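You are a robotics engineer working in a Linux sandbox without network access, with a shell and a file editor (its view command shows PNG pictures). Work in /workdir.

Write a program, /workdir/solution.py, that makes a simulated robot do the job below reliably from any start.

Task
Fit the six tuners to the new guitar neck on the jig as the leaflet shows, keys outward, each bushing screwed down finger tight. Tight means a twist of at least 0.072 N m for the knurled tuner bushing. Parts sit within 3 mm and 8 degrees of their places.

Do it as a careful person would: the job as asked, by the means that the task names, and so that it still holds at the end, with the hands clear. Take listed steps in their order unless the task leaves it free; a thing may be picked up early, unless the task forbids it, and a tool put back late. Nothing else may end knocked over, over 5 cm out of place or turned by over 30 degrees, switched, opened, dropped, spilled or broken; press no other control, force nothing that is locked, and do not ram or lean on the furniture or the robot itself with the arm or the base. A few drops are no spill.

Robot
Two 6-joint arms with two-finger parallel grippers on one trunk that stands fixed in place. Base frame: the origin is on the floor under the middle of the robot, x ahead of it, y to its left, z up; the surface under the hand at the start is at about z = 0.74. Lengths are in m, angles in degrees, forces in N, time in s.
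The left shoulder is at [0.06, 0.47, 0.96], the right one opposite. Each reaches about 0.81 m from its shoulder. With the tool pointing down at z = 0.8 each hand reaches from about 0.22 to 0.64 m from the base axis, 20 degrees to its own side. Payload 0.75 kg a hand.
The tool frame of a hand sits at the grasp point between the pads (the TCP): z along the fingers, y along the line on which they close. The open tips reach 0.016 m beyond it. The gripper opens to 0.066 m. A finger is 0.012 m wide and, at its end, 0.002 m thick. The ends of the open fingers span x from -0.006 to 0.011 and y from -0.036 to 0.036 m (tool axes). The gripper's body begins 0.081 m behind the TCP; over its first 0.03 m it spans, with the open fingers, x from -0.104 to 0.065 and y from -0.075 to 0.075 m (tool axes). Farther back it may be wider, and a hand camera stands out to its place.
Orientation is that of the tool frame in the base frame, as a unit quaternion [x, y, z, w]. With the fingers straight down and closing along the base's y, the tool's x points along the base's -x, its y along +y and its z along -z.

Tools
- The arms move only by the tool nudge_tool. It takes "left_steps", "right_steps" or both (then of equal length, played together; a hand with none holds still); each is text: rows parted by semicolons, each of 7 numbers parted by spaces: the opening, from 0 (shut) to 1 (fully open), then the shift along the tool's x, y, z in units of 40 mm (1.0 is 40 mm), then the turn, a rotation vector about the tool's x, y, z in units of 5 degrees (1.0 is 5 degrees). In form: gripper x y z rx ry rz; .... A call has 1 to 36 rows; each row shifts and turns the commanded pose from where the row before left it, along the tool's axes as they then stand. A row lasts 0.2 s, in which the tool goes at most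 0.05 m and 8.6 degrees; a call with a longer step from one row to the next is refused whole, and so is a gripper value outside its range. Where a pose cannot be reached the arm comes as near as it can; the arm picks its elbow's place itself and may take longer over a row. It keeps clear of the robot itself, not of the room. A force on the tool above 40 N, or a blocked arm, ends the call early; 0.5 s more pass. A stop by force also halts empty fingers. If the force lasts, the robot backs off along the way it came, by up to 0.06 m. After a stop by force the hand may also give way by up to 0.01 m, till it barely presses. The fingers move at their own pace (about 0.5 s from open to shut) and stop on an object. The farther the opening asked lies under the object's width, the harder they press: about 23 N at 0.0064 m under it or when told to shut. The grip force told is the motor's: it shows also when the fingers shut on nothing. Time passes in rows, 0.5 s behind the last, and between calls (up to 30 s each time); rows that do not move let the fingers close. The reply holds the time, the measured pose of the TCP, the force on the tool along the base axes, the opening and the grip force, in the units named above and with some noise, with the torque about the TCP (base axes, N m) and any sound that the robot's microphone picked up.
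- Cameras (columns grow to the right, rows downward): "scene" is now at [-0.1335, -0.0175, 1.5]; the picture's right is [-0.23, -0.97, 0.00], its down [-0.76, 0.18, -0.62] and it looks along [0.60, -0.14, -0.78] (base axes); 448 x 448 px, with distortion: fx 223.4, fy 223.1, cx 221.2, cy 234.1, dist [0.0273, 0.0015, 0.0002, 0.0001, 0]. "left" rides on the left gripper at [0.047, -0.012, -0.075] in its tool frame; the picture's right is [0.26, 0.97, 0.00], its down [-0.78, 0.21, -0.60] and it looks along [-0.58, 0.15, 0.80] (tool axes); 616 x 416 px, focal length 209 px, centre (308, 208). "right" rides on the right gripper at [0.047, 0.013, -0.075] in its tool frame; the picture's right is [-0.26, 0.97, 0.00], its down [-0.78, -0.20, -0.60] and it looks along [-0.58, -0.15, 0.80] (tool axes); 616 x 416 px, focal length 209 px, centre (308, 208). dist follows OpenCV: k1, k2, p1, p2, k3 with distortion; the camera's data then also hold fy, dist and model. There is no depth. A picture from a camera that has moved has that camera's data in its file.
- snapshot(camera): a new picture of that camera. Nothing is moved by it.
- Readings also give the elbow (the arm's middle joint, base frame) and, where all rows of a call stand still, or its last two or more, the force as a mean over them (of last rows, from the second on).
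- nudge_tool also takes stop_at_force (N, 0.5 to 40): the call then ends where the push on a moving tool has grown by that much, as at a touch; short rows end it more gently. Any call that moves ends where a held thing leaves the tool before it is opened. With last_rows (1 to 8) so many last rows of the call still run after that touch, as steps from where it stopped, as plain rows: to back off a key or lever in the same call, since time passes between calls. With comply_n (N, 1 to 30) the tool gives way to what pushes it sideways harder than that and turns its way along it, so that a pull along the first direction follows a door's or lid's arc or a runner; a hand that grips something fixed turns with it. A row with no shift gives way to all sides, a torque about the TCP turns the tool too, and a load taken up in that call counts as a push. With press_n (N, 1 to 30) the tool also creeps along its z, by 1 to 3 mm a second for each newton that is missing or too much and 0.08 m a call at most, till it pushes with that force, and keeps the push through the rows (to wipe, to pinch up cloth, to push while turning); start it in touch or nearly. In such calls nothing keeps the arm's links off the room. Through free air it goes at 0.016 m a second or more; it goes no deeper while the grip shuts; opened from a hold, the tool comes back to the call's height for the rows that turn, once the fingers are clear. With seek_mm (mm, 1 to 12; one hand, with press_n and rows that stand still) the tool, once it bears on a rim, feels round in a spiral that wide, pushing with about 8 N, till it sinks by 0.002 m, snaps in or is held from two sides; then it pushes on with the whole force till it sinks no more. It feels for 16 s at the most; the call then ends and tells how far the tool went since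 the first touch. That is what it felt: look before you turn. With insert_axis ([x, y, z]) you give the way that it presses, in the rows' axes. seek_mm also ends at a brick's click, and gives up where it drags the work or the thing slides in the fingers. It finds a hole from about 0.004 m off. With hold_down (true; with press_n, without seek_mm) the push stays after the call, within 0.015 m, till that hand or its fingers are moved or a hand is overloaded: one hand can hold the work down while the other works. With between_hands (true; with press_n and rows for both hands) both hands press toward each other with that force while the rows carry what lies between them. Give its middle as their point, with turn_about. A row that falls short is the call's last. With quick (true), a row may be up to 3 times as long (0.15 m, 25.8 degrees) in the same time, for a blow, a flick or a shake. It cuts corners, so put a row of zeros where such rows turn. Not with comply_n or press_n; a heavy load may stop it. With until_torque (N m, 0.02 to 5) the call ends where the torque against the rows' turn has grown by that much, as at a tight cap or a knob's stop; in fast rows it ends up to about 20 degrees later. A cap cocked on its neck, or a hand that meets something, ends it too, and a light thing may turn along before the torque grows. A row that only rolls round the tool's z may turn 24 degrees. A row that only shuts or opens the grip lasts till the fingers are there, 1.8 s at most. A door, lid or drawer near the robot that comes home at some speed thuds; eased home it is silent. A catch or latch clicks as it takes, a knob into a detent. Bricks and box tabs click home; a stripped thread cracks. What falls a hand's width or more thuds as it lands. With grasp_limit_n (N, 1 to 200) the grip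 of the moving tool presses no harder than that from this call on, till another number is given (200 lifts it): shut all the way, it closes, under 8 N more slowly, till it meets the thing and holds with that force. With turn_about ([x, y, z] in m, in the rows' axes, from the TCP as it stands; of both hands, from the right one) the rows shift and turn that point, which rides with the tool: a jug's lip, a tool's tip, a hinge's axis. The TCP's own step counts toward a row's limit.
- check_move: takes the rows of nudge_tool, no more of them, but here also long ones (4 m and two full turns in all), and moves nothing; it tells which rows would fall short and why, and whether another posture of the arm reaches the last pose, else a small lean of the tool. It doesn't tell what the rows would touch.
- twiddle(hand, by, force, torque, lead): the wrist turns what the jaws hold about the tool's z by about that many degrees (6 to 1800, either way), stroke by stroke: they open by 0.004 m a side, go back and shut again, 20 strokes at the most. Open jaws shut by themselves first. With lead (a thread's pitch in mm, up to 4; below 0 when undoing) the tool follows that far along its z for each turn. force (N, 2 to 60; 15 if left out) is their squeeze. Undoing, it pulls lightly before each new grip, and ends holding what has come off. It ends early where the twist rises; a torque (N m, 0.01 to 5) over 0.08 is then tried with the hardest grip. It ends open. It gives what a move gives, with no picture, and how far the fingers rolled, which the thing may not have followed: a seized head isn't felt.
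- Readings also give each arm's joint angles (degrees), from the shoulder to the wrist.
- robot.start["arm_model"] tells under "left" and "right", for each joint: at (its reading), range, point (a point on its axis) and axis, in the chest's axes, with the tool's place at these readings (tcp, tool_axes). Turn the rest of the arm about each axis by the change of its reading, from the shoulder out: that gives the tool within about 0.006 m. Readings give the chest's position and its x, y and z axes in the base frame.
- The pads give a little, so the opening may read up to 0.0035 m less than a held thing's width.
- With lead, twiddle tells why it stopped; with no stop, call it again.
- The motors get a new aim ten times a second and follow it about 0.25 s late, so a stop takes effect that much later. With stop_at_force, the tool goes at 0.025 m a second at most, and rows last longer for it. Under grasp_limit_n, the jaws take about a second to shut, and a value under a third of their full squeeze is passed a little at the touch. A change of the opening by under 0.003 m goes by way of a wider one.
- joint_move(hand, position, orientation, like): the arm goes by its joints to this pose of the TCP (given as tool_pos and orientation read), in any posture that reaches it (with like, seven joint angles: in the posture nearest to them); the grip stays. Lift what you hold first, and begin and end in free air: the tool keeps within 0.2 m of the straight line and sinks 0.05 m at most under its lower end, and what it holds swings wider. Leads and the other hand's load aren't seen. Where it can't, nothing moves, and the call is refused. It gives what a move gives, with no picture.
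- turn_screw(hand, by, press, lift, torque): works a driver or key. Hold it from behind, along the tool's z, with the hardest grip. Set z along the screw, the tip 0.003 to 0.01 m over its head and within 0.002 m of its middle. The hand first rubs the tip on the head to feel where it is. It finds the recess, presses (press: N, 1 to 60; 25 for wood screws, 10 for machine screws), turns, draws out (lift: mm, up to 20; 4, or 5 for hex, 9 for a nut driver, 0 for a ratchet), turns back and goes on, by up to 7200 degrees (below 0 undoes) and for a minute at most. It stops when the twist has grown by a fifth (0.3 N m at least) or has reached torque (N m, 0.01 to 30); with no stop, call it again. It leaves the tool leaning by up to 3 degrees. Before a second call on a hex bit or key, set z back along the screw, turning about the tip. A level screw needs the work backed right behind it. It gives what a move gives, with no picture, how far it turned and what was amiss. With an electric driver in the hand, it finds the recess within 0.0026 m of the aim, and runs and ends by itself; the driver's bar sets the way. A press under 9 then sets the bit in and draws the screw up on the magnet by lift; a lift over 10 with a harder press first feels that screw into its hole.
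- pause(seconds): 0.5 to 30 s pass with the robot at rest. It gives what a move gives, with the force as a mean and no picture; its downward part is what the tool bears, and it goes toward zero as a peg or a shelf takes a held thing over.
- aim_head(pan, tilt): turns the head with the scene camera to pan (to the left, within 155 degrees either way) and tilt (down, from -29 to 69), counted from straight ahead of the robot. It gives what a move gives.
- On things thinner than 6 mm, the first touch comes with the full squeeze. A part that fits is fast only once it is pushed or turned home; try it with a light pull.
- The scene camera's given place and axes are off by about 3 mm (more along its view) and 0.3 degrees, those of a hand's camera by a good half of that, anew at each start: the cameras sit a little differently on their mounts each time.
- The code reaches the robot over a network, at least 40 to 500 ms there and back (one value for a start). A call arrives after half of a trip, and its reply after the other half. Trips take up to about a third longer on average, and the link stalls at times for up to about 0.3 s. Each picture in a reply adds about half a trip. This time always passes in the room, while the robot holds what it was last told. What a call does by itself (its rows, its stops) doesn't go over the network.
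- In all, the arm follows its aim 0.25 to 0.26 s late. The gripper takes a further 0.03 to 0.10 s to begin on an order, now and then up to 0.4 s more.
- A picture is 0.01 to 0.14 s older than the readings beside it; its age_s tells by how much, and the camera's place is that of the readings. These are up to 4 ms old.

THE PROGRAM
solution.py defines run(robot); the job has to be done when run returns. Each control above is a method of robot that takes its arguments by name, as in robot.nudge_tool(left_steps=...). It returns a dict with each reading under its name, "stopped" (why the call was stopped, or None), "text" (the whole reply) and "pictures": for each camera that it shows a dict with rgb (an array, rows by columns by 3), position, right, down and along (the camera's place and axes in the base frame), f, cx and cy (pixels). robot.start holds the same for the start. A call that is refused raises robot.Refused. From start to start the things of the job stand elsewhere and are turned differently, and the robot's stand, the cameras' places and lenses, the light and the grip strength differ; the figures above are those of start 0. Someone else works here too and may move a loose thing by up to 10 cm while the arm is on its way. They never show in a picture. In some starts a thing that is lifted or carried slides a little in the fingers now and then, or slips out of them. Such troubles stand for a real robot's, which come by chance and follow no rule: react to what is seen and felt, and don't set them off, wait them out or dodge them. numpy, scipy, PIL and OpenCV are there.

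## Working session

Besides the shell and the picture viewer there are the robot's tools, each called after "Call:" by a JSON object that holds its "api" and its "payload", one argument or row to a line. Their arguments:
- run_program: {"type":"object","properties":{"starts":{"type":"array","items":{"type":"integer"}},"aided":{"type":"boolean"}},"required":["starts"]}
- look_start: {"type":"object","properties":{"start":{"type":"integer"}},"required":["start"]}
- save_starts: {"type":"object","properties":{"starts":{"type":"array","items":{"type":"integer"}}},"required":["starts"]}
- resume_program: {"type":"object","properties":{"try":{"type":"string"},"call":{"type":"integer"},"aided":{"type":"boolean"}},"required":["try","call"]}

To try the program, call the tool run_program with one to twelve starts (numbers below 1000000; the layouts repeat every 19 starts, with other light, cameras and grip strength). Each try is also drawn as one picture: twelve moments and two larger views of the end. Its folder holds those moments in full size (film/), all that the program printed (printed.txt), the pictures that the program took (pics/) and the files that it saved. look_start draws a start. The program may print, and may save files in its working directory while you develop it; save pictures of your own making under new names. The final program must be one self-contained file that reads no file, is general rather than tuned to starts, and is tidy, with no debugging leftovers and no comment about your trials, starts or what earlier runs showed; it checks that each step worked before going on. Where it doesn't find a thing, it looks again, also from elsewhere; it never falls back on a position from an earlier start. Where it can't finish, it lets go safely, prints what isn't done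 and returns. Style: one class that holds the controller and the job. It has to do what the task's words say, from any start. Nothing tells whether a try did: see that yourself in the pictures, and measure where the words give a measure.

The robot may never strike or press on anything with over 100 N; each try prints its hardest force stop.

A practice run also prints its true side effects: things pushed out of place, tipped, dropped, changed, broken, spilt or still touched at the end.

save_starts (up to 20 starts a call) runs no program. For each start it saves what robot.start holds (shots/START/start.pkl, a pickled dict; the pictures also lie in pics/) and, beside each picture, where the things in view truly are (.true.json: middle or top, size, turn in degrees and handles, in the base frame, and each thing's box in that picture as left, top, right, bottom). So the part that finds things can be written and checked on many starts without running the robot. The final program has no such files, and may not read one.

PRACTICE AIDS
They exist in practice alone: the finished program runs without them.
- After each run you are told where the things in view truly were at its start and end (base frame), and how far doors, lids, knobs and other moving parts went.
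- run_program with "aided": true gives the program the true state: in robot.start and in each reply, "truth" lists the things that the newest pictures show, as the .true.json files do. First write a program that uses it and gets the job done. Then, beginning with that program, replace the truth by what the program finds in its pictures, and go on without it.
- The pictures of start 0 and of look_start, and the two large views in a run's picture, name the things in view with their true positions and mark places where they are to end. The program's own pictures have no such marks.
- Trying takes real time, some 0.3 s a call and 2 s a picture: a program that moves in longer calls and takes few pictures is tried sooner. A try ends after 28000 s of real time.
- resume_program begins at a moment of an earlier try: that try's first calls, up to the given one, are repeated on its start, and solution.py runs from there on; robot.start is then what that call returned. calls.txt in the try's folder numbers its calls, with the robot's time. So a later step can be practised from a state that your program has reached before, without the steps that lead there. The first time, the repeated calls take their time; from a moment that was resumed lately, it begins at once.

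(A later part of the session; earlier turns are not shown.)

```bash
cd /workdir; sed -n 290,540p src/h_job.py; cat dev/harness.py; cat dev/x12.py
```

```text
            if min(self.look(hand).agreement.get("neck", 1) for hand in HANDS[::-1]) > 0.55:
                neck.grip = inverse(self.tool("right")) @ self.pose("neck")
                return
        raise Mishap("the neck is not seen in the fingers")

    def neck_tool(self, pose, height):
        """The pose of the hand that holds the neck at a height over a pose."""
        return shifted(pose, height * MM * UP) @ inverse(self.arms["right"].held.grip)

    def watch_pockets(self):
        """Posts the left hand's camera beyond the pockets, and gives its view."""
        view = self.look_at(carry(self.pose("jig"), np.array([0, 215, 45]) * MM), 0.22, np.array([0, -1, -1.2]), ["left"])
        self.arms["left"].watching = True
        return view

    def take_neck(self):
        """Lifts the neck at its point of balance, while the left hand's camera watches."""
        if not self.arms["left"].watching:
            self.watch_pockets()
        grasps = frame(leaning(*lattice((-90, 90), np.arange(-45, 41, 5)).T * DEG), NECK_BALANCE)
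        grasp = grasps[sum(self.strain("right", pose @ grasps) for pose in (self.pose("neck"), self.neck_seat())).argmin()]
        self.travel("right", shifted(self.pose("neck") @ grasp, 50 * MM * UP), FULL_OPENING)
        self.doubt("neck", sliding(1, 0.2))
        if self.look("right").agreement.get("neck", 0) < 0.55:
            self.find_neck()
            raise Mishap("the neck is not where it was")
        self.settle("right", shifted(self.pose("neck") @ grasp, 14 * MM * UP), 1 * MM)
        self.sink("right", 13 * MM)
        self.grip("right", 0, grasp_limit_n=200)
        self.arms["right"].held = Record(kind="neck", grip=inverse(self.tool("right")) @ self.pose("neck"))
        self.neck_laid = False
        self.rise("right", 38 * MM)
        self.watch_neck(3)

    def carry_neck(self, goal):
        """Levels the neck just over the height of the posts, and carries it to above a pose."""
        def move(pose):
            self.glide("right", self.neck_tool(pose, 57))
            with suppress(Mishap):
                self.watch_neck(1.5)
            self.check_hold("right")

        for _ in range(3):
            now = self.pose("neck")
            move(frame(spun_like(self.stand, now)[:3, :3], np.r_[now[:2, 3], goal[2, 3]]))
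            if self.neck_errors(goal)[:, 2].min() > 49 * MM:
                break
        move(goal)
        self.arms["right"].arrivals = 0

    def align_neck(self, height, tolerance):
        """Holds the neck at a height over its seat, with head and heel in line with it."""
        for _ in range(4):
            self.settle("right", self.neck_tool(self.neck_seat(), height), 0.7 * MM)
            self.watch_neck(1)
            if distance(self.neck_errors(self.neck_seat())[:, :2], 0).max() < tolerance:
                break

    def sink_neck(self, height):
        """Lowers the neck to a height over its seat, and tells how far above that its head or heel stays."""
        self.sink("right", self.neck_errors(self.neck_seat())[:, 2].mean() - height * MM)
        self.jostle(0.3 * MM)
        self.watch_neck(1)
        return self.neck_errors(self.neck_seat())[:, 2].max() - height * MM

    def let_neck_go(self):
        self.grip("right", FULL_OPENING)
        self.arms["right"].held = None
        self.rise("right", 50 * MM)

    def lay_neck(self):
        """Lays the neck over the posts, with its heel in the cradle."""
        self.check_seats("tuner", self.watch_pockets())
        self.take_neck()
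        self.carry_neck(self.neck_seat())
        for _ in range(3):
            self.align_neck(39, 1.5 * MM)
            if self.sink_neck(22) < 5 * MM:
                break
        else:
            raise Mishap("the neck does not go over the posts")
        for _ in range(5):
            self.align_neck(14, 1 * MM)
            if self.sink_neck(-3) < 5 * MM or self.sink_neck(-3) < 5 * MM:
                break
        else:
            raise Mishap("the neck does not go down")
        self.let_neck_go()
        self.check_neck()

    def check_neck(self):
        """Makes sure from both ends that the neck lies in its seat, with a post in each hole."""
        self.doubt("neck", looseness((1, 1, 1), (0.2, 0.5, 0.2)))
        view = self.look("left")
        self.arms["left"].watching = False
        self.check_seats("tuner", view)
        self.look_at(carry(self.neck_seat(), NECK_ENDS[1]), 0.18, hands=["right"])
        errors = self.neck_errors(self.neck_seat())
        if distance(errors.mean(0), 0) > 2.7 * MM or errors[:, 2].max() > 3.5 * MM:
            raise Mishap("the neck does not lie in its seat")
        self.neck_laid = True

    def find_neck(self):
        """Looks for the neck anew, first with the head's camera."""
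        self.seek_landmark(self.overview(), "neck", shifted(self.stand, (0.07, 0, 0)), (0.08, 0.05), 7 * DEG)
        self.doubt("neck", looseness((8, 8, 10), (2, 6, 1)))
        for spot, reach in (((0, -0.2, 0), 0.36), ((0, -0.05, 0), 0.22), ((0, -0.4, 0), 0.22)):
            self.look_at(carry(self.pose("neck"), spot), reach)

    def return_neck(self):
        """Frees the hand: if it still holds the neck, that goes back on its stand."""
        if self.holds("right"):
            self.carry_neck(self.stand)
            self.settle("right", self.neck_tool(self.stand, 12), 1 * MM)
            self.sink("right", 14 * MM)
        self.let_neck_go()
        self.find_neck()

    def uncover_pockets(self):
        self.take_neck()
        self.return_neck()

    # ------------------------------------------------------------ screwing

    def stroke(self, hand, tools, squeeze=SQUEEZE):
        """Takes a new hold of a bushing and turns it through tool poses; tells how far, and against what twist."""
        nearest = np.argmin([np.linalg.norm(step_to(self.tool(hand), tool)[3:]) for tool in tools])
        way_back = [self.readings_for(hand, tool) for tool in shifted(tools[nearest:0:-1], 7 * MM * UP)]
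        self.arrive(hand, tools[0], way_back, opening=PINCH_WIDTH["bushing"] + GRIP_MARGIN)
        before = self.tool(hand)
        self.follow(hand, [self.readings_for(hand, tool) for tool in shifted(tools[1:], -1.5 * MM * UP)],
                    opening=0, grasp_limit_n=squeeze)
        self.last_stroke = dict(self.reply), before, self.tool(hand)
        gripped = abs(self.reply[hand + "_width"] - PINCH_WIDTH["bushing"]) < 2.5 * MM
        return -step_to(before, self.tool(hand))[5] * gripped, self.reply[hand + "_ft_torque"][2]

    def turn_bushing(self, hand, arc, pose, angle, height):
        """Turns a bushing by about an angle, following it down by a height at most; gives the strokes' angles and twists."""
        strokes = []
        for _ in range(int(angle / (ARC_STEP * (len(arc) - 1))) + 1):
            drop = min(THREAD_LENGTH * sum(map(FIRST, strokes)) / THREAD_TURN, max(height, 0))
            strokes.append(self.stroke(hand, shifted(pose, -drop * UP) @ arc))
        self.grip(hand, PINCH_WIDTH["bushing"] + GRIP_MARGIN)
        self.rise(hand, 25 * MM)
        self.jostle(0.3 * MM)
        return strokes

    def screw_down(self, part):
        """Turns a bushing stroke by stroke, till it is down on the neck and the fingers slip on it."""
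        hand, arc = self.stroke_arc(part)
        self.travel(hand, shifted(self.place_of(part) @ arc[len(arc) // 2], 25 * MM * UP), FULL_OPENING)
        left = THREAD_TURN + SPARE_TURN
        for slack in np.array([0.8, 0.8, 0.8, 0.8, 1, 1.2, 1.5, 1.8]) * MM:
            pose = self.check_seat(part, self.look(hand))
            height = (pose - self.place_of(part))[2, 3]
            if height > slack:
                left = max(left, min((height - slack) / THREAD_LENGTH, 1) * THREAD_TURN + SPARE_TURN)
            if left <= 0:
                part.tight = True
                return
            strokes = self.turn_bushing(hand, arc, frame(self.place_of(part)[:3, :3], pose[:3, 3]), min(left, 440 * DEG), height)
            left -= sum(map(FIRST, strokes))
        raise Mishap("a bushing does not go down")

    # ------------------------------------------------------------ the job

    def inspect_work(self):
        """Takes a last look at the neck and the bushings."""
        self.check_seats("bushing", self.look_at(carry(self.pose("neck"), (0, -0.04, 0.02)), 0.15))
        self.inspected = True

    def free_seat(self, kind):
        return min(set(range(len(POCKETS))) - set(self.fitted(kind)), default=None)

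    def free_hand(self):
        """The step that frees a hand after a mishap, if one is needed."""
        for hand, arm in self.arms.items():
            if arm.held:
                return self.return_neck if arm.held.kind == "neck" else partial(self.put_aside, hand)
        return None

    def next_step(self):
        """The first thing that is still to do, in the order of the leaflet."""
        if not self.oriented:
            return self.get_bearings
        if not self.neck_laid:
            if self.pockets_covered():
                return self.uncover_pockets
            return self.lay_neck if self.free_seat("tuner") is None else partial(self.fit_one, "tuner", self.free_seat("tuner"))
        for part in self.fitted("bushing").values():
            if not part.tight:
                return partial(self.screw_down, part)
        if self.free_seat("bushing") is not None:
            return partial(self.fit_one, "bushing", self.free_seat("bushing"))
        return None if self.inspected else self.inspect_work

    def complain(self, mishap):
        """Tells of a mishap, and gives up after too many."""
        print(f"Mishap: {mishap}.")
        self.setbacks += 1
        self.patience -= 1
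        if self.patience < 0 or self.setbacks > 12:
            raise Defeat

    def attempt(self, step):
        """Tries a step, and tells whether it worked."""
        try:
            step()
        except (Mishap, ArithmeticError, ValueError, cv2.error) as mishap:
            self.complain(mishap)
            return False
        return True

    def work(self):
        """Does the job, puts down what the hands still hold, withdraws them, and tells what is not done."""
        with suppress(Defeat):
            while step := self.free_hand() or self.next_step():
                progress = self.progress()
                self.attempt(step)
                self.setbacks *= self.progress() <= progress
        for step in (self.free_hand(), *(partial(self.park, hand) for hand in HANDS)):
            with suppress(Defeat):
                step and self.attempt(step)
        self.report()

    def progress(self):
        return sum(self.tally().values())

    def tally(self):
        return {"tuners fitted": len(self.fitted("tuner")), "necks laid": int(self.neck_laid),
                "bushings put on": len(self.fitted("bushing")),
                "bushings tight": sum(part.tight for part in self.fitted("bushing").values())}

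    def report(self):
        if self.inspected:
            print("Done: the six tuners are fitted and their bushings are tight.")
        else:
            print("Not finished:", ", ".join(f"{count} {what}" for what, count in self.tally().items()))


def run(robot):
    TunerFitter(robot).work()
import os, pickle, time, traceback, copy
np.set_printoptions(precision=2, suppress=True, linewidth=200)
KIND={'machine head tuner':'tuner','knurled tuner bushing':'bushing','tuner jig':'jig','tuner board':'board','new guitar neck':'neck'}
def tpose(t):
    k=KIND[t['name']]; R=about(2,(t['yaw']+90)*DEG); c=np.array(t['centre'],float)
    if k=='tuner': return frame(R,c-R@[.0135,0,0]+[0,0,t['foot_top_z'][0]-c[2]])
    return frame(R,[c[0],c[1],t['foot_top_z'][0]])
def fmt(s): return '(%s | %s)'%(' '.join('%.1f'%(x/MM) for x in s[:3]),' '.join('%.1f'%(x/DEG) for x in s[3:]))
def brief(a):
    if isinstance(a,Record) and hasattr(a,'kind'): return '%s@%s/%.0f'%(a.kind,np.round(a.pose[:3,3]/MM).astype(int),tilt(a.pose)/DEG)
    if isinstance(a,np.ndarray) and a.shape==(4,4): return '%s/%.0f'%(np.round(a[:3,3]/MM).astype(int),180-tilt(a)/DEG)
    if isinstance(a,np.ndarray) and a.shape==(3,): return str(np.round(a/MM,1))
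    if isinstance(a,np.ndarray) and a.size>50: return 'map'
    if isinstance(a,Record) and hasattr(a,'legs'): return 'leg(%s n%d c%.1f %s)'%(a.hand,a.legs,a.cost,brief(a.tool))
    if isinstance(a,Record) and hasattr(a,'image'): return 'view%d'%a.number
    if isinstance(a,(float,np.floating)): return '%.4g'%a
    if isinstance(a,(tuple,list)): return '['+' '.join(map(brief,a[:6]))+']'
    return str(a)[:60]
T0=time.time()
class Spy:
    def __init__(s,robot,dev): s.r=robot; s.dev=dev; s.start=robot.start; s.Refused=robot.Refused
    def __getattr__(s,name):
        def f(**k):
            d=s.dev; d.calls+=1; r=getattr(s.r,name)(**k)
            if 'truth' in r: d.truth=r['truth']
            if 't' in r: d.t=r['t']
            if name!='snapshot':
                h='left' if 'left_steps' in k or k.get('hand')=='left' else 'right'
                extra=[l for l in r['text'].split('\n') if not l.startswith(('left','right','chest','t:','head'))]
                extra=[l for l in extra if not l.startswith('stops so')]
                if r['stopped'] or extra: d.note('  !',name,*(extra or [r['stopped']]))
                d.replies.append((d.calls,name,k,{a:b for a,b in r.items() if a not in('pictures','truth','text')}))
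            return r
        return f
class Dev(TunerFitter):
    TRACE=()
    def __init__(s,robot):
        s.calls=0; s.t=0; s.views=[]; s.replies=[]; s.truth=robot.start.get('truth'); s.depth=0; s.npic=0; s.folder=os.getcwd()
        s.logf=open('log.txt','w'); ck=globals().get('RESUME')
        if ck and 't' in robot.start and robot.start['t']>1:
            s.robot,s.reply=Spy(robot,s),robot.start; s.restore('/workdir/runs/'+(ck if isinstance(ck,str) else ck(robot.start['t'],int(s.folder.split('start')[-1].split('_')[0])))+'.pkl')
        else: super().__init__(Spy(robot,s))
    def note(s,*a): print('%4d %4.0f %4.0f'%(s.calls,s.t,time.time()-T0),' '*s.depth,*a,file=s.logf,flush=True)
    def snapshot(s,camera):
        v=super().snapshot(camera); s.npic+=1; v.number=s.npic; s.flush(); s.last=v; return v
    def flush(s):
        v=getattr(s,'last',None)
        if v is not None:
            s.views.append(dict(number=v.number,camera=v.camera,pose=v.pose,tool=getattr(v,'tool',None),focal=v.focal,centre=v.centre,call=s.calls,
                width=s.reply.get(v.camera+'_width'),joints=getattr(v,'joints',None),truth=getattr(v,'truth',None),**getattr(v,'then',{})))
        s.last=None
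    def mark(s,v):
        v.truth=s.truth; v.then=dict(marks={n:s.pose(n) for n in s.origins},parts=[(p.kind,s.place_of(p),p.seat) for p in s.parts],agreement=dict(getattr(v,'agreement',{})),
                    held=[i for i,p in enumerate(s.parts) if any(a.held is p for a in s.arms.values())])
    def order(s,control,**k):
        if getattr(s,'last',None) is not None and not hasattr(s.last,'then'): s.mark(s.last)
        return super().order(control,**k)
    def look(s,camera):
        t=time.process_time(); v=super().look(camera); s.note('look',v.number,camera,' '.join('%s%.2f'%(n[0],a) for n,a in v.agreement.items()),'%.1fs'%(time.process_time()-t)); return v
    def checkpoint(s,tag):
        D={k:v for k,v in vars(s).items() if k not in('robot','logf','views','replies','last','folder','npic','reply','search','last_stroke')}
        pickle.dump(D,open('ck_%s.pkl'%tag,'wb')); s.note('CHECKPOINT',tag,'call',s.calls)
    def complain(s,e):
        if not isinstance(e,Mishap): s.note('CRASH',traceback.format_exc())
        s.note('COMPLAIN',e); super().complain(e)
    def attempt(s,step):
        r=super().attempt(step); s.checkpoint(str(s.calls)); s.finish(); return r
    def restore(s,path):
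        vars(s).update(pickle.load(open(path,'rb'))); s.depth=0; s.forget(s.pose('board')[:3,3])
    def finish(s):
        if getattr(s,'last',None) is not None and not hasattr(s.last,'then'): s.mark(s.last)
        s.flush(); pickle.dump(dict(views=s.views,replies=s.replies),open('views.pkl','wb'))
    def true_part(s,kind,near):
        c=[t for t in s.truth or [] if KIND.get(t['name'])==kind]
        return min(c,key=lambda t:distance(t['centre'],near)) if c else None
    def tr(s,part):
        t=s.true_part(part.kind,carry(s.place_of(part),MIDDLE[part.kind])); return '%s yaw %s tilt %s z %s'%(t['centre'],t['yaw'],t['tilt'],t['foot_top_z']) if t else '-'
    def tn(s):
        t=[t for t in s.truth or [] if t['name']=='new guitar neck']; return '%s yaw %s tilt %s z %s'%(t[0]['centre'],t[0]['yaw'],t[0]['tilt'],t[0]['foot_top_z']) if t else '-'
def traced(name):
    inner=getattr(TunerFitter,name)
    def f(s,*a,**k):
        quiet=name in('arrive','sight','measure_grip','route','grip','recognise','rest_part','seated','watch_neck','stroke','stroke_arc')
        t0=time.process_time()
        if not quiet: s.note(name,*map(brief,a))
        s.depth+=1
        try: r=inner(s,*a,**k)
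        except Mishap as e:
            if not hasattr(e,'told'): e.told=1; s.note('MISHAP',name,e)
            raise
        finally: s.depth-=1
        if quiet:
            more=''
            if name=='measure_grip': g=s.arms[a[0]].held; more='pinch %s axis %s'%(brief(carry(g.grip,PINCH_POINT[g.kind])),g.grip[:3,2].round(3)*100)
            if name=='grip': more='width %.1f force %.1f'%(s.reply[a[0]+'_width']/MM,s.reply[a[0]+'_finger_force'])
            if name=='seated': more='fit %.2f '%s.last_seated[1]+fmt(step_to(s.seat_pose(a[0].kind,a[0].seat),s.last_seated[0]))+' truth '+s.tr(a[0])
            if name=='watch_neck': more=str((s.neck_errors(s.neck_seat()).ravel()/MM).round(1))+' hold '+fmt(step_to(frame(leaning(90*DEG,0),NECK_BALANCE),inverse(s.arms['right'].held.grip)))+' '+s.tn()
            if name=='arrive': a=a[:2]
            if name=='stroke':
                rp,b,e=s.last_stroke; h=a[0]; t=s.true_part('bushing',e[:3,3]); more='deg %.0f tq %.2f w %.1f/%.0f start %s end %s yaw %s z %s'%(r[0]/DEG,r[1],rp[h+'_width']/MM,rp[h+'_finger_force'],brief(b[:3,3]-a[1][0][:3,3]),brief(e[:3,3]-a[1][-1][:3,3]),t and t['yaw'],t and t['foot_top_z'][0]); a=a[:1]
            if name=='sight': more=brief(a[1].pose)+' truth '+s.tr(a[1])
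            if name=='stroke_arc': more='%d deg, lean %.0f'%(ARC_STEP/DEG*(len(r[1])-1),180-tilt(r[1][0])/DEG); a=()
            if name=='route': more='%.1fs'%(time.process_time()-t0)
            if name!='rest_part': s.note(name,*map(brief,a),'->',brief(r) if name!='stroke' else '',more)
        return r
    setattr(Dev,name,f)
for _n in 'arrive sight measure_grip route grip pick release park inspect recognise rest_part seated fit_one insert set_down put_aside lose forget lay_neck screw_down sink watch_neck stroke take_neck carry_neck align_neck sink_neck check_neck find_neck return_neck stroke_arc uncover_pockets get_bearings inspect_work'.split():
    if hasattr(TunerFitter,_n): traced(_n)
def run(robot):
    d=Dev(robot)
    try: experiment(d)
    except Exception: d.note(traceback.format_exc()); print(traceback.format_exc()[-400:])
    finally: d.finish()
def hardest(s,kind,goal):
    s.find_parts(kind)
    loose=sorted((p for p in s.parts if p.kind==kind and p.seat is None),key=lambda p:-tilt(p.pose))
    if tilt(loose[0].pose)>10*DEG and s.setbacks<4: return loose[0],s.route(loose[0],goal)
    return TunerFitter.choose(s,kind,goal)
Dev.choose=hardest
def until(d,done,step):
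    while not done():
        if d.attempt(d.free_hand() or step()) and done(): d.setbacks=0
def arc_at(d,part,lean,steps=5):
    terrain, seat, choices = d.terrain(part), d.seat_pose("bushing", part.seat), []
    headings = np.arange(0, -540, -ARC_STEP / DEG) * DEG; lean=lean*DEG
    aside = np.full(len(headings), np.clip(lean / (8 * DEG), -3.8, 3.8))
    depth = (2.4 - (5 - abs(aside)) * abs(np.sin(lean))) / np.cos(lean)
    arc = pinch("bushing", headings, lean, aside, depth)
    for hand in HANDS:
        costs = d.strain(hand, seat @ arc); able = np.isfinite(costs)
        costs[able] += d.tightness(hand, seat @ arc[able], PINCH_WIDTH["bushing"] + GRIP_MARGIN, terrain)
        worst = np.lib.stride_tricks.sliding_window_view(costs, steps + 1).max(1)
        choices.append((worst.min(), hand, arc[worst.argmin():][:steps + 1]))
    return min(choices,key=FIRST)
def experiment(d):
    d.patience=10
    until(d,lambda:d.oriented,lambda:d.get_bearings)
    for seat in (0,5): until(d,lambda:seat in d.fitted('tuner'),lambda:partial(d.fit_one,'tuner',seat))
    until(d,lambda:d.neck_laid,lambda:d.uncover_pockets if d.pockets_covered() else d.lay_neck)
    for seat in (0,5): until(d,lambda:seat in d.fitted('bushing'),lambda:partial(d.fit_one,'bushing',seat))
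    part=d.fitted('bushing')[5]
    d.attempt(partial(d.screw_down,part))
    if d.t>1500: return
    low=[l for l in (0,12,22,30,37) if np.isfinite(arc_at(d,part,l)[0])][0]
    for lean in (low,48):
        cost,hand,arc=arc_at(d,part,lean); d.note('LEAN',lean,cost,hand)
        if not np.isfinite(cost): continue
        d.travel(hand, shifted(d.place_of(part) @ arc[len(arc) // 2], 25 * MM * UP), FULL_OPENING)
        pose=frame(d.place_of(part)[:3,:3],d.check_seat(part,d.look(hand))[:3,3])
        for _ in range(2): d.stroke(hand,(pose@arc)[::-1],200)
        for squeeze in (10,10,10,15,15,21,21,200,200,200):
            d.stroke(hand,pose@arc,squeeze); t=d.true_part('tuner',d.seat_pose('tuner',5)[:3,3]); d.note('CAL',lean,squeeze,d.reply[hand+'_finger_force'],d.true_part('bushing',pose[:3,3])['yaw'],t and t['yaw'],d.reply[hand+'_ft_torque'][2])
        d.grip(hand, PINCH_WIDTH["bushing"] + GRIP_MARGIN); d.rise(hand, 25 * MM)
```

```bash
cd /workdir; grep -il crack runs/*/log.txt runs/*/printed.txt 2>/dev/null
```

```text
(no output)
```

```bash
cd /workdir; cat dev/ins.py dev/trunk.py dev/ck.py tools/lg.sh tools/build.py tools/sub.py; ls runs | tr '\n' ' '
```

```text
import sys; sys.path.insert(0,'/workdir/dev')
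from util import *
run,a,b=sys.argv[1],int(sys.argv[2]),int(sys.argv[3])
D=pickle.load(open('/workdir/runs/%s/views.pkl'%run,'rb'))
for v in D['views']:
    if a<=v['number']<=b and v.get('held'):
        k,p,s=v['parts'][v['held'][0]]
        T=[t for t in v['truth'] if KIND.get(t['name'])==k]
        if not T: continue
        t=min(T,key=lambda t:distance(t['centre'],p[:3,3]))
        seats=[v['marks']['jig']@frame(about(2,np.pi*(x<0)),np.array([x,y,21+SEAT_HEIGHT[k]])*MM) for x,y in POCKETS]
        seat=min(seats,key=lambda q:distance(q[:3,3],p[:3,3]))
        U=[u for u in v['truth'] if KIND.get(u['name'])=='tuner']; u=min(U,key=lambda u:distance(tpose(u)[:3,3],seat[:3,3])) if U else None
        rel=(tpose(t)[:3,3]-tpose(u)[:3,3])/MM if u and k=='bushing' else ''
        g=inverse(v['tool'])@p
        print(v['number'],fmt(step_to(spun_like(seat,p) if k=='bushing' else seat,p)),t['centre'],t['tilt'],t['foot_top_z'],'true rel',rel,'w%.1f'%(v['width']/MM),'pinch',(carry(g,PINCH_POINT[k])/MM).round(1),{k[0]:round(a,2) for k,a in v['agreement'].items()})
from util import *
import re
C=pickle.load(open('/workdir/runs/023_start7/checks.pkl','rb'))
ok=[];bad=[]
for hand,J,t in C:
    m=re.search(r'\(row (\d+):',t); n=int(m.group(1))-1 if m else len(J)
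    if m and n<7: continue
    ok+=[(hand,j) for j in J[5:n]]
    if m: bad.append((hand,J[n]))
def feats(hand,j):
    T,P,A=forward(hand,j); return T,P
if __name__=='__main__':
    import matplotlib; matplotlib.use('Agg'); import matplotlib.pyplot as plt
    f,a=plt.subplots(2,2,figsize=(14,11))
    for S,c in((ok,'g'),(bad,'r')):
        W=np.array([forward(h,j)[1][3]*(1,1 if h=='left' else -1,1) for h,j in S]); a[0,0].plot(W[:,1],W[:,0],c+'.',ms=3 if c=='g' else 6); a[0,1].plot(W[:,2],W[:,0],c+'.',ms=3 if c=='g' else 6)
        G=[]
        for h,j in S:
            p=carry(forward(h,j)[0],GRIPPERS[h].corners); G.append(p[p[:,0].argmin()]*(1,1 if h=='left' else -1,1))
        W=np.array(G); a[1,0].plot(W[:,1],W[:,0],c+'.',ms=3 if c=='g' else 6); a[1,1].plot(W[:,2],W[:,0],c+'.',ms=3 if c=='g' else 6)
    for x in a.ravel(): x.set_ylim(-.05,.3); x.grid()
    plt.savefig('/tmp/m.png',dpi=75)
from util import *
def load(run,tag):
    f=TunerFitter.__new__(TunerFitter); vars(f).update(pickle.load(open(f'/workdir/runs/{run}/ck_{tag}.pkl','rb'))); return f
#!/bin/bash
# lg.sh run from to [extra grep -v]
awk -v a=$2 -v b=$3 '$1>=a && $1<=b' /workdir/runs/$1/log.txt | grep -v "arrive\|look \|park\| grip \|rest_part\|^ \[\|forget\|no way\| release\| sink ${4:+\|$4}" | sed 's/  */ /g' | cut -c1-170
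"""build.py [harness.py]: joins src/*.py into solution.py (and dev/sol.py for offline tests)."""
import glob,sys,os
text=''.join(open(f).read() for f in sorted(glob.glob('/workdir/src/[a-z]_*.py')))
open('/workdir/dev/sol.py','w').write(text)
if len(sys.argv)>1:
    if sys.argv[1]!='final':
        for f in sys.argv[1:]: text+='\n\n'+open(f).read()
    compile(text,'solution.py','exec')
    open('/workdir/solution.py','w').write(text)
print(len(text.split('\n')),'lines')
def sub(p,*pairs):
    s=open('/workdir/src/'+p).read()
    for a,b in pairs:
        if isinstance(a,tuple):
            i=s.index(a[0]); j=s.index(a[1],i) if a[1] else len(s); s=s[:i]+b+s[j:]
        else:
            assert a in s,(p,a); s=s.replace(a,b)
    open('/workdir/src/'+p,'w').write(s)
002_start0 003_start0 004_start1 004_start12 004_start6 004_start7 005_start0 005_start16 005_start9 006_start0 006_start16 006_start6 006_start9 007_start0 007_start1 007_start2 007_start3 007_start4 009_start14 009_start26 009_start7 010_start1 010_start14 010_start7 011_start0 011_start1 011_start2 012_start1 012_start14 012_start7 013_start7 014_start7 015_start7 016_start7 017_start7 018_start19 018_start22 018_start24 018_start25 018_start27 018_start28 018_start29 018_start30 018_start32 018_start34 018_start35 018_start36 019_start38 019_start39 019_start40 019_start41 019_start42 019_start43 019_start44 019_start46 019_start47 019_start49 019_start52 019_start54 020_start42 021_start39 022_start57 022_start61 022_start63 022_start64 022_start65 022_start66 022_start67 022_start69 022_start70 022_start72 022_start73 022_start74 023_start7 
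```

```bash
cd /workdir/dev; for r in 61 57 73 65 70 72 63 69; do echo "== $r"; grep -n "insert\|does not\|COMPLAIN" ../runs/022_start$r/log.txt | sed 's/  */ /g' | cut -c1-130 | head -14; done
```

```text
== 61
89: 85 246 528 insert left [617 39 798]/40 0
123: 110 283 575 insert right [569 -47 799]/41 5
242: 220 459 896 insert left [607 41 808]/61 0
316: 295 531 1010 MISHAP insert a bushing does not go in
317: 295 531 1010 COMPLAIN a bushing does not go in
351: 318 578 1071 insert left [613 41 810]/41 0
448: 404 667 1204 insert right [569 -48 812]/29 5
== 57
96: 87 252 531 insert left [567 -18 799]/46 0
128: 108 290 576 insert right [ 522 -104 800]/18 5
216: 183 413 757 insert left [567 -12 809]/53 0
277: 233 492 883 insert right [ 522 -107 808]/41 5
== 73
144: 135 400 841 insert left [616 33 799]/46 0
177: 159 428 878 insert left [567 -51 799]/50 5
288: 260 562 1102 COMPLAIN a bushing is not where it was
331: 297 653 1230 insert left [613 35 807]/59 0
370: 330 695 1279 insert right [567 -57 811]/28 5
== 65
108: 102 264 586 insert right [566 -17 799]/35 0
158: 146 332 680 insert right [ 519 -101 798]/21 5
257: 232 484 987 insert right [556 -15 806]/60 0
285: 257 523 1036 MISHAP insert a bushing does not sit in its place
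286: 257 523 1036 COMPLAIN a bushing does not sit in its place
318: 278 578 1109 insert right [564 -17 811]/35 0
352: 301 606 1154 insert right [ 514 -100 813]/35 5
== 70
125: 117 324 746 insert left [571 -15 799]/41 0
172: 157 382 840 insert left [524 -97 799]/50 5
275: 253 512 1045 COMPLAIN the robot refused a move: it found no way there; nothing moved
310: 280 580 1148 insert right [586 -24 809]/45 0
344: 304 610 1187 insert right [ 526 -103 810]/21 5
465: 435 922 1623 MISHAP screw_down a bushing does not go down
466: 435 922 1623 COMPLAIN a bushing does not go down
== 72
112: 106 302 688 insert right [569 -17 799]/35 0
142: 131 336 736 insert left [517 -91 800]/51 5
223: 201 422 881 insert left [568 -9 807]/48 0
259: 228 463 927 insert right [ 522 -100 810]/20 5
390: 364 747 1312 MISHAP screw_down a bushing does not go down
391: 364 747 1312 COMPLAIN a bushing does not go down
== 63
94: 85 230 533 insert left [616 36 798]/46 0
131: 117 261 576 insert left [568 -46 798]/51 5
256: 235 412 917 insert left [609 35 807]/60 0
292: 263 444 964 insert left [567 -48 809]/49 5
== 69
94: 85 248 552 insert left [568 86 798]/29 0
128: 111 286 601 insert left [521 3 799]/28 5
243: 211 453 935 insert left [565 87 809]/51 0
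276: 234 490 982 insert left [521 4 812]/29 5
```

```bash
cd /workdir/dev; cat strokes.py; python strokes.py 022_start70 022_start57 2>&1 | head -90
```

```text
from util import *
import re,sys
def commands(run):
    D=pickle.load(open('/workdir/runs/%s/views.pkl'%run,'rb')); cmd={}; out={}
    for c,n,k,r in D['replies']:
        if n=='joint_move':
            h=k['hand']; cmd[h]=forward(h,np.radians(k['like'])[[0,1,3,4,5,6]]*JOINT_SIGNS[h])[0]
        elif n=='nudge_tool':
            h='left' if 'left_steps' in k else 'right'
            if h not in cmd: continue
            for row in k[h+'_steps'].split(';'):
                v=np.array(row.split(),float); cmd[h]=cmd[h]@frame(turn(v[4:]*ROW_TURN),v[1:4]*ROW_SHIFT)
        else: continue
        out[c]=(h,cmd[h].copy(),r,k)
    return out
def table(run):
    C=commands(run); rows=[]
    for l in open('/workdir/runs/%s/log.txt'%run):
        m=re.match(r'\s*(\d+) .* stroke (\w+) ->\s+deg (\S+) tq (\S+) w (\S+)/(\S+) start \[(.*)\] end \[(.*)\] yaw (\S+) z (\S+)',l)
        if m:
            c=int(m.group(1)); h,T,r,k=C[c]; j=read_joints(r,h); dq=(backward(h,T)-j)/DEG
            rows.append(Record(c=c,h=h,dq=dq,j=j,deg=float(m.group(3)),tq=np.array(r[h+'_ft_torque']),f=np.array(r[h+'_force']),w=float(m.group(5)),grip=float(m.group(6)),start=np.array(m.group(7).split(),float),end=np.array(m.group(8).split(),float),yaw=float(m.group(9)),z=float(m.group(10)),stop=r['stopped'],T=forward(h,j)[0]))
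    return rows
if __name__=='__main__':
    np.set_printoptions(precision=2,linewidth=220)
    for run in sys.argv[1:]:
        print(run); last=None
        for s in table(run):
            d=(last-s.yaw+120)%360-120 if last is not None else 0; last=s.yaw
            if not s.stop: print(s.c,'deg %4.0f true %4.0f'%(s.deg,d),'lean %2.0f'%(180-tilt(s.T)/DEG),'w %.1f/%2.0f'%(s.w,s.grip),'dq',s.dq,'tq',s.tq,'move',(s.end-s.start).round(1))
            else: print(s.c,'lost true %4.0f'%d)
022_start70
322 deg   91 true    0 lean 23 w 13.9/20 dq [ 0.33 -0.42 -1.5  -0.23  0.32  0.27] tq [ 0.24 -0.03  0.06] move [2.  1.4 0.2]
325 deg   91 true   90 lean 24 w 14.1/20 dq [ 0.49 -0.25 -0.98 -0.01  0.21  0.28] tq [ 0.24 -0.06  0.09] move [ 1.4 -3.6 -1.6]
328 deg   91 true   90 lean 24 w 13.7/21 dq [ 0.42 -0.09 -1.15 -0.04  0.36  0.19] tq [ 0.18 -0.01  0.08] move [ 1.5 -2.1 -0.9]
331 deg   91 true   91 lean 23 w 13.9/20 dq [ 0.42 -0.3  -0.81 -0.34  0.03  0.4 ] tq [ 0.29 -0.07  0.05] move [ 1.7 -2.1 -0.7]
334 deg   91 true   91 lean 24 w 14.2/20 dq [ 0.36 -0.04 -1.33 -0.06  0.52  0.21] tq [ 0.32 -0.02  0.09] move [ 1.1 -1.9 -0.7]
340 deg   91 true   91 lean 24 w 13.8/20 dq [ 0.27 -0.32 -0.88 -0.09  0.31  0.14] tq [ 0.32 -0.11  0.05] move [ 1.7 -0.4 -0.5]
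343 deg   91 true   91 lean 23 w 14.0/20 dq [ 0.31 -0.34 -0.78 -0.18  0.24  0.26] tq [ 0.31 -0.1   0.04] move [ 1.6 -0.7 -1.1]
346 deg   91 true   92 lean 23 w 13.6/20 dq [ 0.25 -0.28 -0.86 -0.11  0.25  0.17] tq [ 0.25 -0.02  0.02] move [ 1.4 -0.4 -0.6]
349 deg   91 true   91 lean 23 w 14.0/20 dq [ 0.25 -0.34 -1.03 -0.09  0.41  0.18] tq [ 0.28 -0.21  0.16] move [ 0.3  0.2 -1. ]
352 deg   91 true   91 lean 23 w 14.0/20 dq [ 0.37 -0.58 -0.72 -0.39  0.2   0.49] tq [ 0.37 -0.07  0.11] move [ 1.7  0.1 -0.2]
358 deg   91 true   91 lean 23 w 14.0/20 dq [ 0.26 -0.21 -1.21 -0.17  0.57  0.21] tq [ 0.26 -0.1   0.07] move [ 0.3 -0.4 -2.3]
361 deg   91 true   88 lean 23 w 14.2/20 dq [ 0.31 -0.34 -0.8  -0.35  0.25  0.82] tq [0.34 0.   0.11] move [ 1.8 -0.7 -1.3]
364 deg   91 true    8 lean 24 w 14.4/20 dq [ 0.18 -0.13 -1.44  0.02  0.72  0.14] tq [ 0.32 -0.04  0.09] move [-0.7  1.5 -1.2]
367 deg   91 true    1 lean 23 w 14.1/20 dq [ 0.31 -0.42 -0.87 -0.27  0.19  0.75] tq [ 0.29 -0.11  0.11] move [3.9 0.3 0.5]
370 lost true    0
376 deg   91 true    1 lean 23 w 14.2/20 dq [ 0.47 -0.63 -0.61 -0.5  -0.08  0.72] tq [ 0.25 -0.07  0.13] move [5.6 0.2 0.7]
379 lost true    0
382 lost true    0
385 lost true    0
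391 lost true    0
394 lost true    1
397 lost true    0
403 lost true    0
406 lost true    0
409 lost true    0
415 lost true    0
418 lost true    0
421 lost true    0
427 lost true    0
430 lost true    0
433 lost true    0
442 deg  -34 true    0 lean  3 w 14.1/20 dq [-0.01 -1.97 -0.74  0.09  0.3  -0.65] tq [-0.07  0.   -0.1 ] move [ 0.8 -1.5 -0.3]
445 deg  -34 true    0 lean  3 w 13.9/20 dq [-0.05 -2.12 -0.03  0.31 -0.09 -0.55] tq [ 0.   -0.19 -0.07] move [ 0.7 -0.5 -2. ]
448 deg   35 true    0 lean  3 w 14.5/10 dq [ 0.2  -0.66 -0.51  0.09  0.09  0.51] tq [-0.06  0.21 -0.04] move [ 0.3 -0.8 -3.5]
451 deg   35 true    0 lean  3 w 14.2/10 dq [ 0.16 -0.64 -0.46 -0.12 -0.11  0.71] tq [-0.07  0.23  0.04] move [-0.1  0.  -2.3]
454 deg   34 true    0 lean  3 w 14.6/ 9 dq [-0.04 -0.63 -0.41  0.   -0.38  0.31] tq [-0.1   0.28 -0.03] move [-1.6  0.8 -1.9]
457 deg   34 true    0 lean  3 w 14.3/15 dq [-0.01 -0.79 -0.09  0.12 -0.4   0.71] tq [ 0.19 -0.04  0.05] move [-0.1  0.7 -1.3]
460 deg   34 true    0 lean  3 w 14.2/15 dq [-0.06 -0.91  0.11  0.2  -0.64  0.51] tq [ 0.08 -0.26  0.13] move [-0.5  1.  -0.5]
463 deg   34 true    0 lean  3 w 13.9/20 dq [-0.01 -0.67 -0.3   0.1  -0.38  0.71] tq [0.08 0.16 0.07] move [-0.6  1.  -1.6]
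466 deg   34 true    2 lean  3 w 13.9/20 dq [ 0.09 -0.27 -1.1   0.01  0.32  0.71] tq [-0.09  0.28  0.08] move [-0.4  1.  -1.3]
469 deg   34 true    0 lean  3 w 14.1/20 dq [ 0.07 -0.58 -0.42  0.2  -0.19  0.71] tq [ 0.17 -0.06  0.1 ] move [ 0.1  0.2 -1.5]
472 deg   34 true    0 lean  3 w 14.3/20 dq [ 0.13 -0.59 -0.49  0.19 -0.22  0.41] tq [ 0.16 -0.17  0.12] move [0.4 2.6 0.3]
475 deg   34 true    0 lean  3 w 14.1/20 dq [ 0.14 -0.68 -0.2   0.19 -0.38  0.61] tq [ 0.16 -0.26  0.1 ] move [ 0.3  0.4 -1.1]
482 deg  -34 true    0 lean 49 w 13.7/20 dq [-0.28 -2.08  0.51 -1.82 -0.55  0.82] tq [ 0.01 -0.01 -0.33] move [ 1.8 -0.5 -1. ]
485 deg  -35 true    0 lean 49 w 13.9/20 dq [-0.25 -1.92  0.11 -0.51 -0.33 -0.08] tq [-0.07 -0.05 -0.31] move [-0.5  0.8 -1.3]
488 deg   35 true    0 lean 50 w 14.2/ 9 dq [ 0.22 -0.42 -0.67  0.13  0.36  0.21] tq [ 0.11 -0.07  0.32] move [ 0.3  0.  -1. ]
491 deg   35 true    0 lean 50 w 14.3/ 8 dq [ 0.26 -0.16 -0.79  0.03  0.42  0.21] tq [ 0.16 -0.02  0.33] move [ 1.  -0.1 -0.5]
494 deg   35 true    0 lean 51 w 14.2/10 dq [ 0.19 -0.27 -0.86  0.53  0.43 -0.09] tq [ 0.09 -0.11  0.25] move [ 0.4 -0.2 -1.6]
497 deg   35 true    0 lean 50 w 14.2/14 dq [ 0.34 -0.09 -0.82  0.13  0.67  0.41] tq [ 0.07 -0.08  0.27] move [ 1.7 -0.1 -0.2]
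500 deg   34 true    0 lean 51 w 14.1/14 dq [ 0.17 -0.2  -1.01  0.52  0.63  0.21] tq [ 0.05 -0.08  0.31] move [ 0.7  1.1 -0.4]
503 deg   35 true    0 lean 50 w 13.9/20 dq [ 0.28 -0.23 -0.68  0.13  0.46  0.51] tq [ 0.07 -0.09  0.28] move [ 2.2  0.1 -0.2]
506 deg   34 true    0 lean 50 w 14.2/20 dq [ 0.3  -0.14 -0.88  0.22  0.63  0.41] tq [ 0.06 -0.09  0.25] move [ 0.8  0.2 -0.5]
509 deg   34 true    0 lean 50 w 13.8/20 dq [ 0.31 -0.35 -0.46 -0.17  0.35  0.71] tq [ 0.03 -0.05  0.26] move [ 1.6  0.3 -0.4]
512 deg   35 true    0 lean 50 w 14.1/20 dq [ 0.26 -0.14 -0.9   0.25  0.59  0.31] tq [ 0.   -0.08  0.26] move [ 0.4  0.8 -0.9]
515 deg   34 true    1 lean 51 w 14.1/20 dq [ 0.17 -0.06 -1.24  0.53  0.77  0.21] tq [-0.01 -0.06  0.3 ] move [ 0.   0.5 -1.3]
022_start57
260 deg  112 true    0 lean 19 w 14.2/22 dq [ 0.27 -0.37 -0.7  -0.59 -0.06  0.72] tq [ 0.22 -0.05  0.05] move [ 0.5  0.1 -1. ]
263 deg  112 true  111 lean 19 w 14.0/23 dq [ 0.2  -0.42 -0.9  -0.59  0.1   0.63] tq [ 0.28 -0.05  0.06] move [-1.4  1.5 -1.8]
266 deg  112 true  112 lean 19 w 14.0/23 dq [ 0.15 -0.43 -1.2  -0.19  0.36  0.05] tq [ 0.31 -0.12  0.04] move [-0.9  0.9 -1.1]
269 deg  112 true  112 lean 19 w 13.9/23 dq [ 0.36 -0.29 -1.   -0.5   0.32  0.76] tq [ 0.26 -0.09  0.03] move [ 0.5  0.  -1.3]
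275 deg  112 true  113 lean 20 w 14.4/23 dq [ 0.5  -0.27 -1.17 -0.3   0.63  0.18] tq [ 0.33 -0.08  0.05] move [ 2.  -0.9 -1.1]
278 deg  112 true  112 lean 20 w 13.9/23 dq [ 0.42 -0.32 -1.17 -0.21  0.64  0.19] tq [ 0.33 -0.09  0.08] move [ 2.3 -1.8 -1.2]
281 deg  112 true  112 lean 20 w 13.8/23 dq [ 0.32 -0.38 -0.72 -0.12 -0.    0.21] tq [ 0.26 -0.02  0.02] move [ 1.7 -0.8 -1. ]
284 deg  112 true  112 lean 20 w 14.0/23 dq [ 0.28 -0.29 -1.46 -0.22  0.65  0.22] tq [ 0.32 -0.09  0.05] move [0.6 0.6 0.2]
290 deg  112 true  113 lean 20 w 14.2/23 dq [ 0.41 -0.35 -0.79 -0.23  0.    0.35] tq [ 0.21 -0.07  0.08] move [ 0.7 -0.5 -1.1]
293 deg  112 true   89 lean 20 w 14.2/23 dq [ 0.52 -0.45 -0.76 -0.23  0.26  0.96] tq [ 0.26 -0.07  0.15] move [ 2.2 -1.  -1.4]
296 deg  112 true    8 lean 20 w 14.0/23 dq [ 0.56 -0.44 -0.9   0.07  0.54  0.68] tq [ 0.3  -0.1   0.22] move [ 3.9 -1.3 -1.3]
299 deg  112 true    3 lean 20 w 13.9/23 dq [ 0.46 -0.3  -1.09 -0.04  0.49  0.69] tq [ 0.33 -0.07  0.17] move [ 2.2 -1.2 -0.9]
307 deg  -34 true   -1 lean 13 w 14.3/23 dq [-0.14 -0.52 -0.74  0.17  0.01 -1.25] tq [ 0.09 -0.32 -0.15] move [ 0.3 -0.3 -0.2]
310 deg  -34 true    0 lean 13 w 14.1/23 dq [-0.2  -0.45 -0.68  0.26 -0.01 -1.05] tq [ 0.09 -0.39 -0.16] move [ 0.9  0.5 -0.9]
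313 deg   35 true    0 lean 11 w 14.4/ 9 dq [ 0.09 -0.46 -1.   -0.04  0.17  0.53] tq [ 0.27 -0.16  0.02] move [-0.5  0.8 -1.2]
316 deg   35 true    0 lean 11 w 14.7/ 9 dq [ 0.18 -0.57 -0.78 -0.34 -0.01  0.53] tq [ 0.3  -0.2   0.06] move [ 0.2 -0.3 -0.6]
319 deg   35 true    0 lean 11 w 14.6/ 9 dq [ 0.14 -0.62 -0.64 -0.25 -0.23  0.53] tq [ 0.29 -0.15  0.01] move [-1.   0.5 -1.7]
322 deg   34 true    0 lean 11 w 14.4/14 dq [ 0.16 -0.29 -1.14 -0.34  0.36  1.03] tq [ 0.36 -0.19  0.04] move [ 0.3 -0.5 -1.1]
325 deg   35 true    0 lean 11 w 14.4/12 dq [ 0.15 -0.67 -0.46 -0.25 -0.3   0.63] tq [0.2  0.09 0.01] move [-0.3  1.1 -2.7]
328 deg   34 true    0 lean 12 w 14.2/23 dq [ 0.15 -0.29 -1.08 -0.15  0.56  1.23] tq [ 0.33 -0.16  0.14] move [ 1.2  1.5 -1.4]
331 deg   34 true    0 lean 11 w 14.2/23 dq [ 0.12 -0.38 -0.88 -0.04  0.21  1.13] tq [ 0.33 -0.19  0.13] move [-0.4  0.7 -0.6]
334 deg   34 true    1 lean 11 w 14.1/23 dq [ 0.17 -0.48 -0.78 -0.25 -0.01  1.33] tq [ 0.35 -0.15  0.1 ] move [-0.1  0.9 -0.3]
337 deg   34 true    0 lean 12 w 14.1/22 dq [ 0.16 -0.13 -1.33 -0.15  0.75  1.23] tq [ 0.3  -0.17  0.1 ] move [ 0.6  0.5 -1. ]
340 deg   34 true    0 lean 11 w 14.1/23 dq [ 0.09 -0.59 -0.49  0.05 -0.2   0.93] tq [ 0.16 -0.1   0.09] move [ 0.1  0.9 -0.9]
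347 deg  -35 true    0 lean 47 w 14.4/23 dq [-0.24 -1.63  0.33 -0.63 -0.24 -0.2 ] tq [-0.09 -0.01 -0.37] move [-2.3 -2.4 -4.1]
350 deg  -35 true   -8 lean 47 w 14.0/22 dq [-0.14 -1.59  0.   -0.03 -0.02 -0.4 ] tq [-0.01 -0.04 -0.08] move [-0.7  1.5 -0.7]
353 deg   35 true    0 lean 46 w 15.0/ 9 dq [ 0.23 -0.06 -0.79  0.44  0.39  0.24] tq [ 0.08 -0.12  0.27] move [2.  0.5 0.5]
356 deg   34 true    0 lean 46 w 14.7/10 dq [ 0.31 -0.02 -0.85  0.35  0.49  0.44] tq [ 0.07 -0.1   0.26] move [ 1.9 -0.1  0.6]
359 deg   35 true    0 lean 46 w 14.7/ 8 dq [ 0.27 -0.1  -0.62 -0.05  0.26  0.64] tq [ 0.19 -0.02  0.27] move [ 0.6 -0.4  0.7]
362 deg   35 true    0 lean 46 w 14.6/13 dq [ 0.28 -0.2  -0.64  0.26  0.2   0.34] tq [ 0.05 -0.08  0.27] move [1.7 0.3 0.4]
365 deg   35 true    1 lean 46 w 14.4/14 dq [ 0.26 -0.15 -0.84  0.36  0.43  0.34] tq [ 0.03 -0.08  0.25] move [1.4 0.  0.4]
368 deg   35 true    9 lean 46 w 14.2/23 dq [ 0.34 -0.22 -0.71  0.34  0.35  0.54] tq [ 0.11 -0.11  0.32] move [ 2.  -0.4  0.6]
371 deg   34 true    1 lean 46 w 14.0/23 dq [ 0.33 -0.21 -0.8   0.35  0.38  0.44] tq [ 0.16 -0.13  0.44] move [ 1.5 -0.5  0.4]
```

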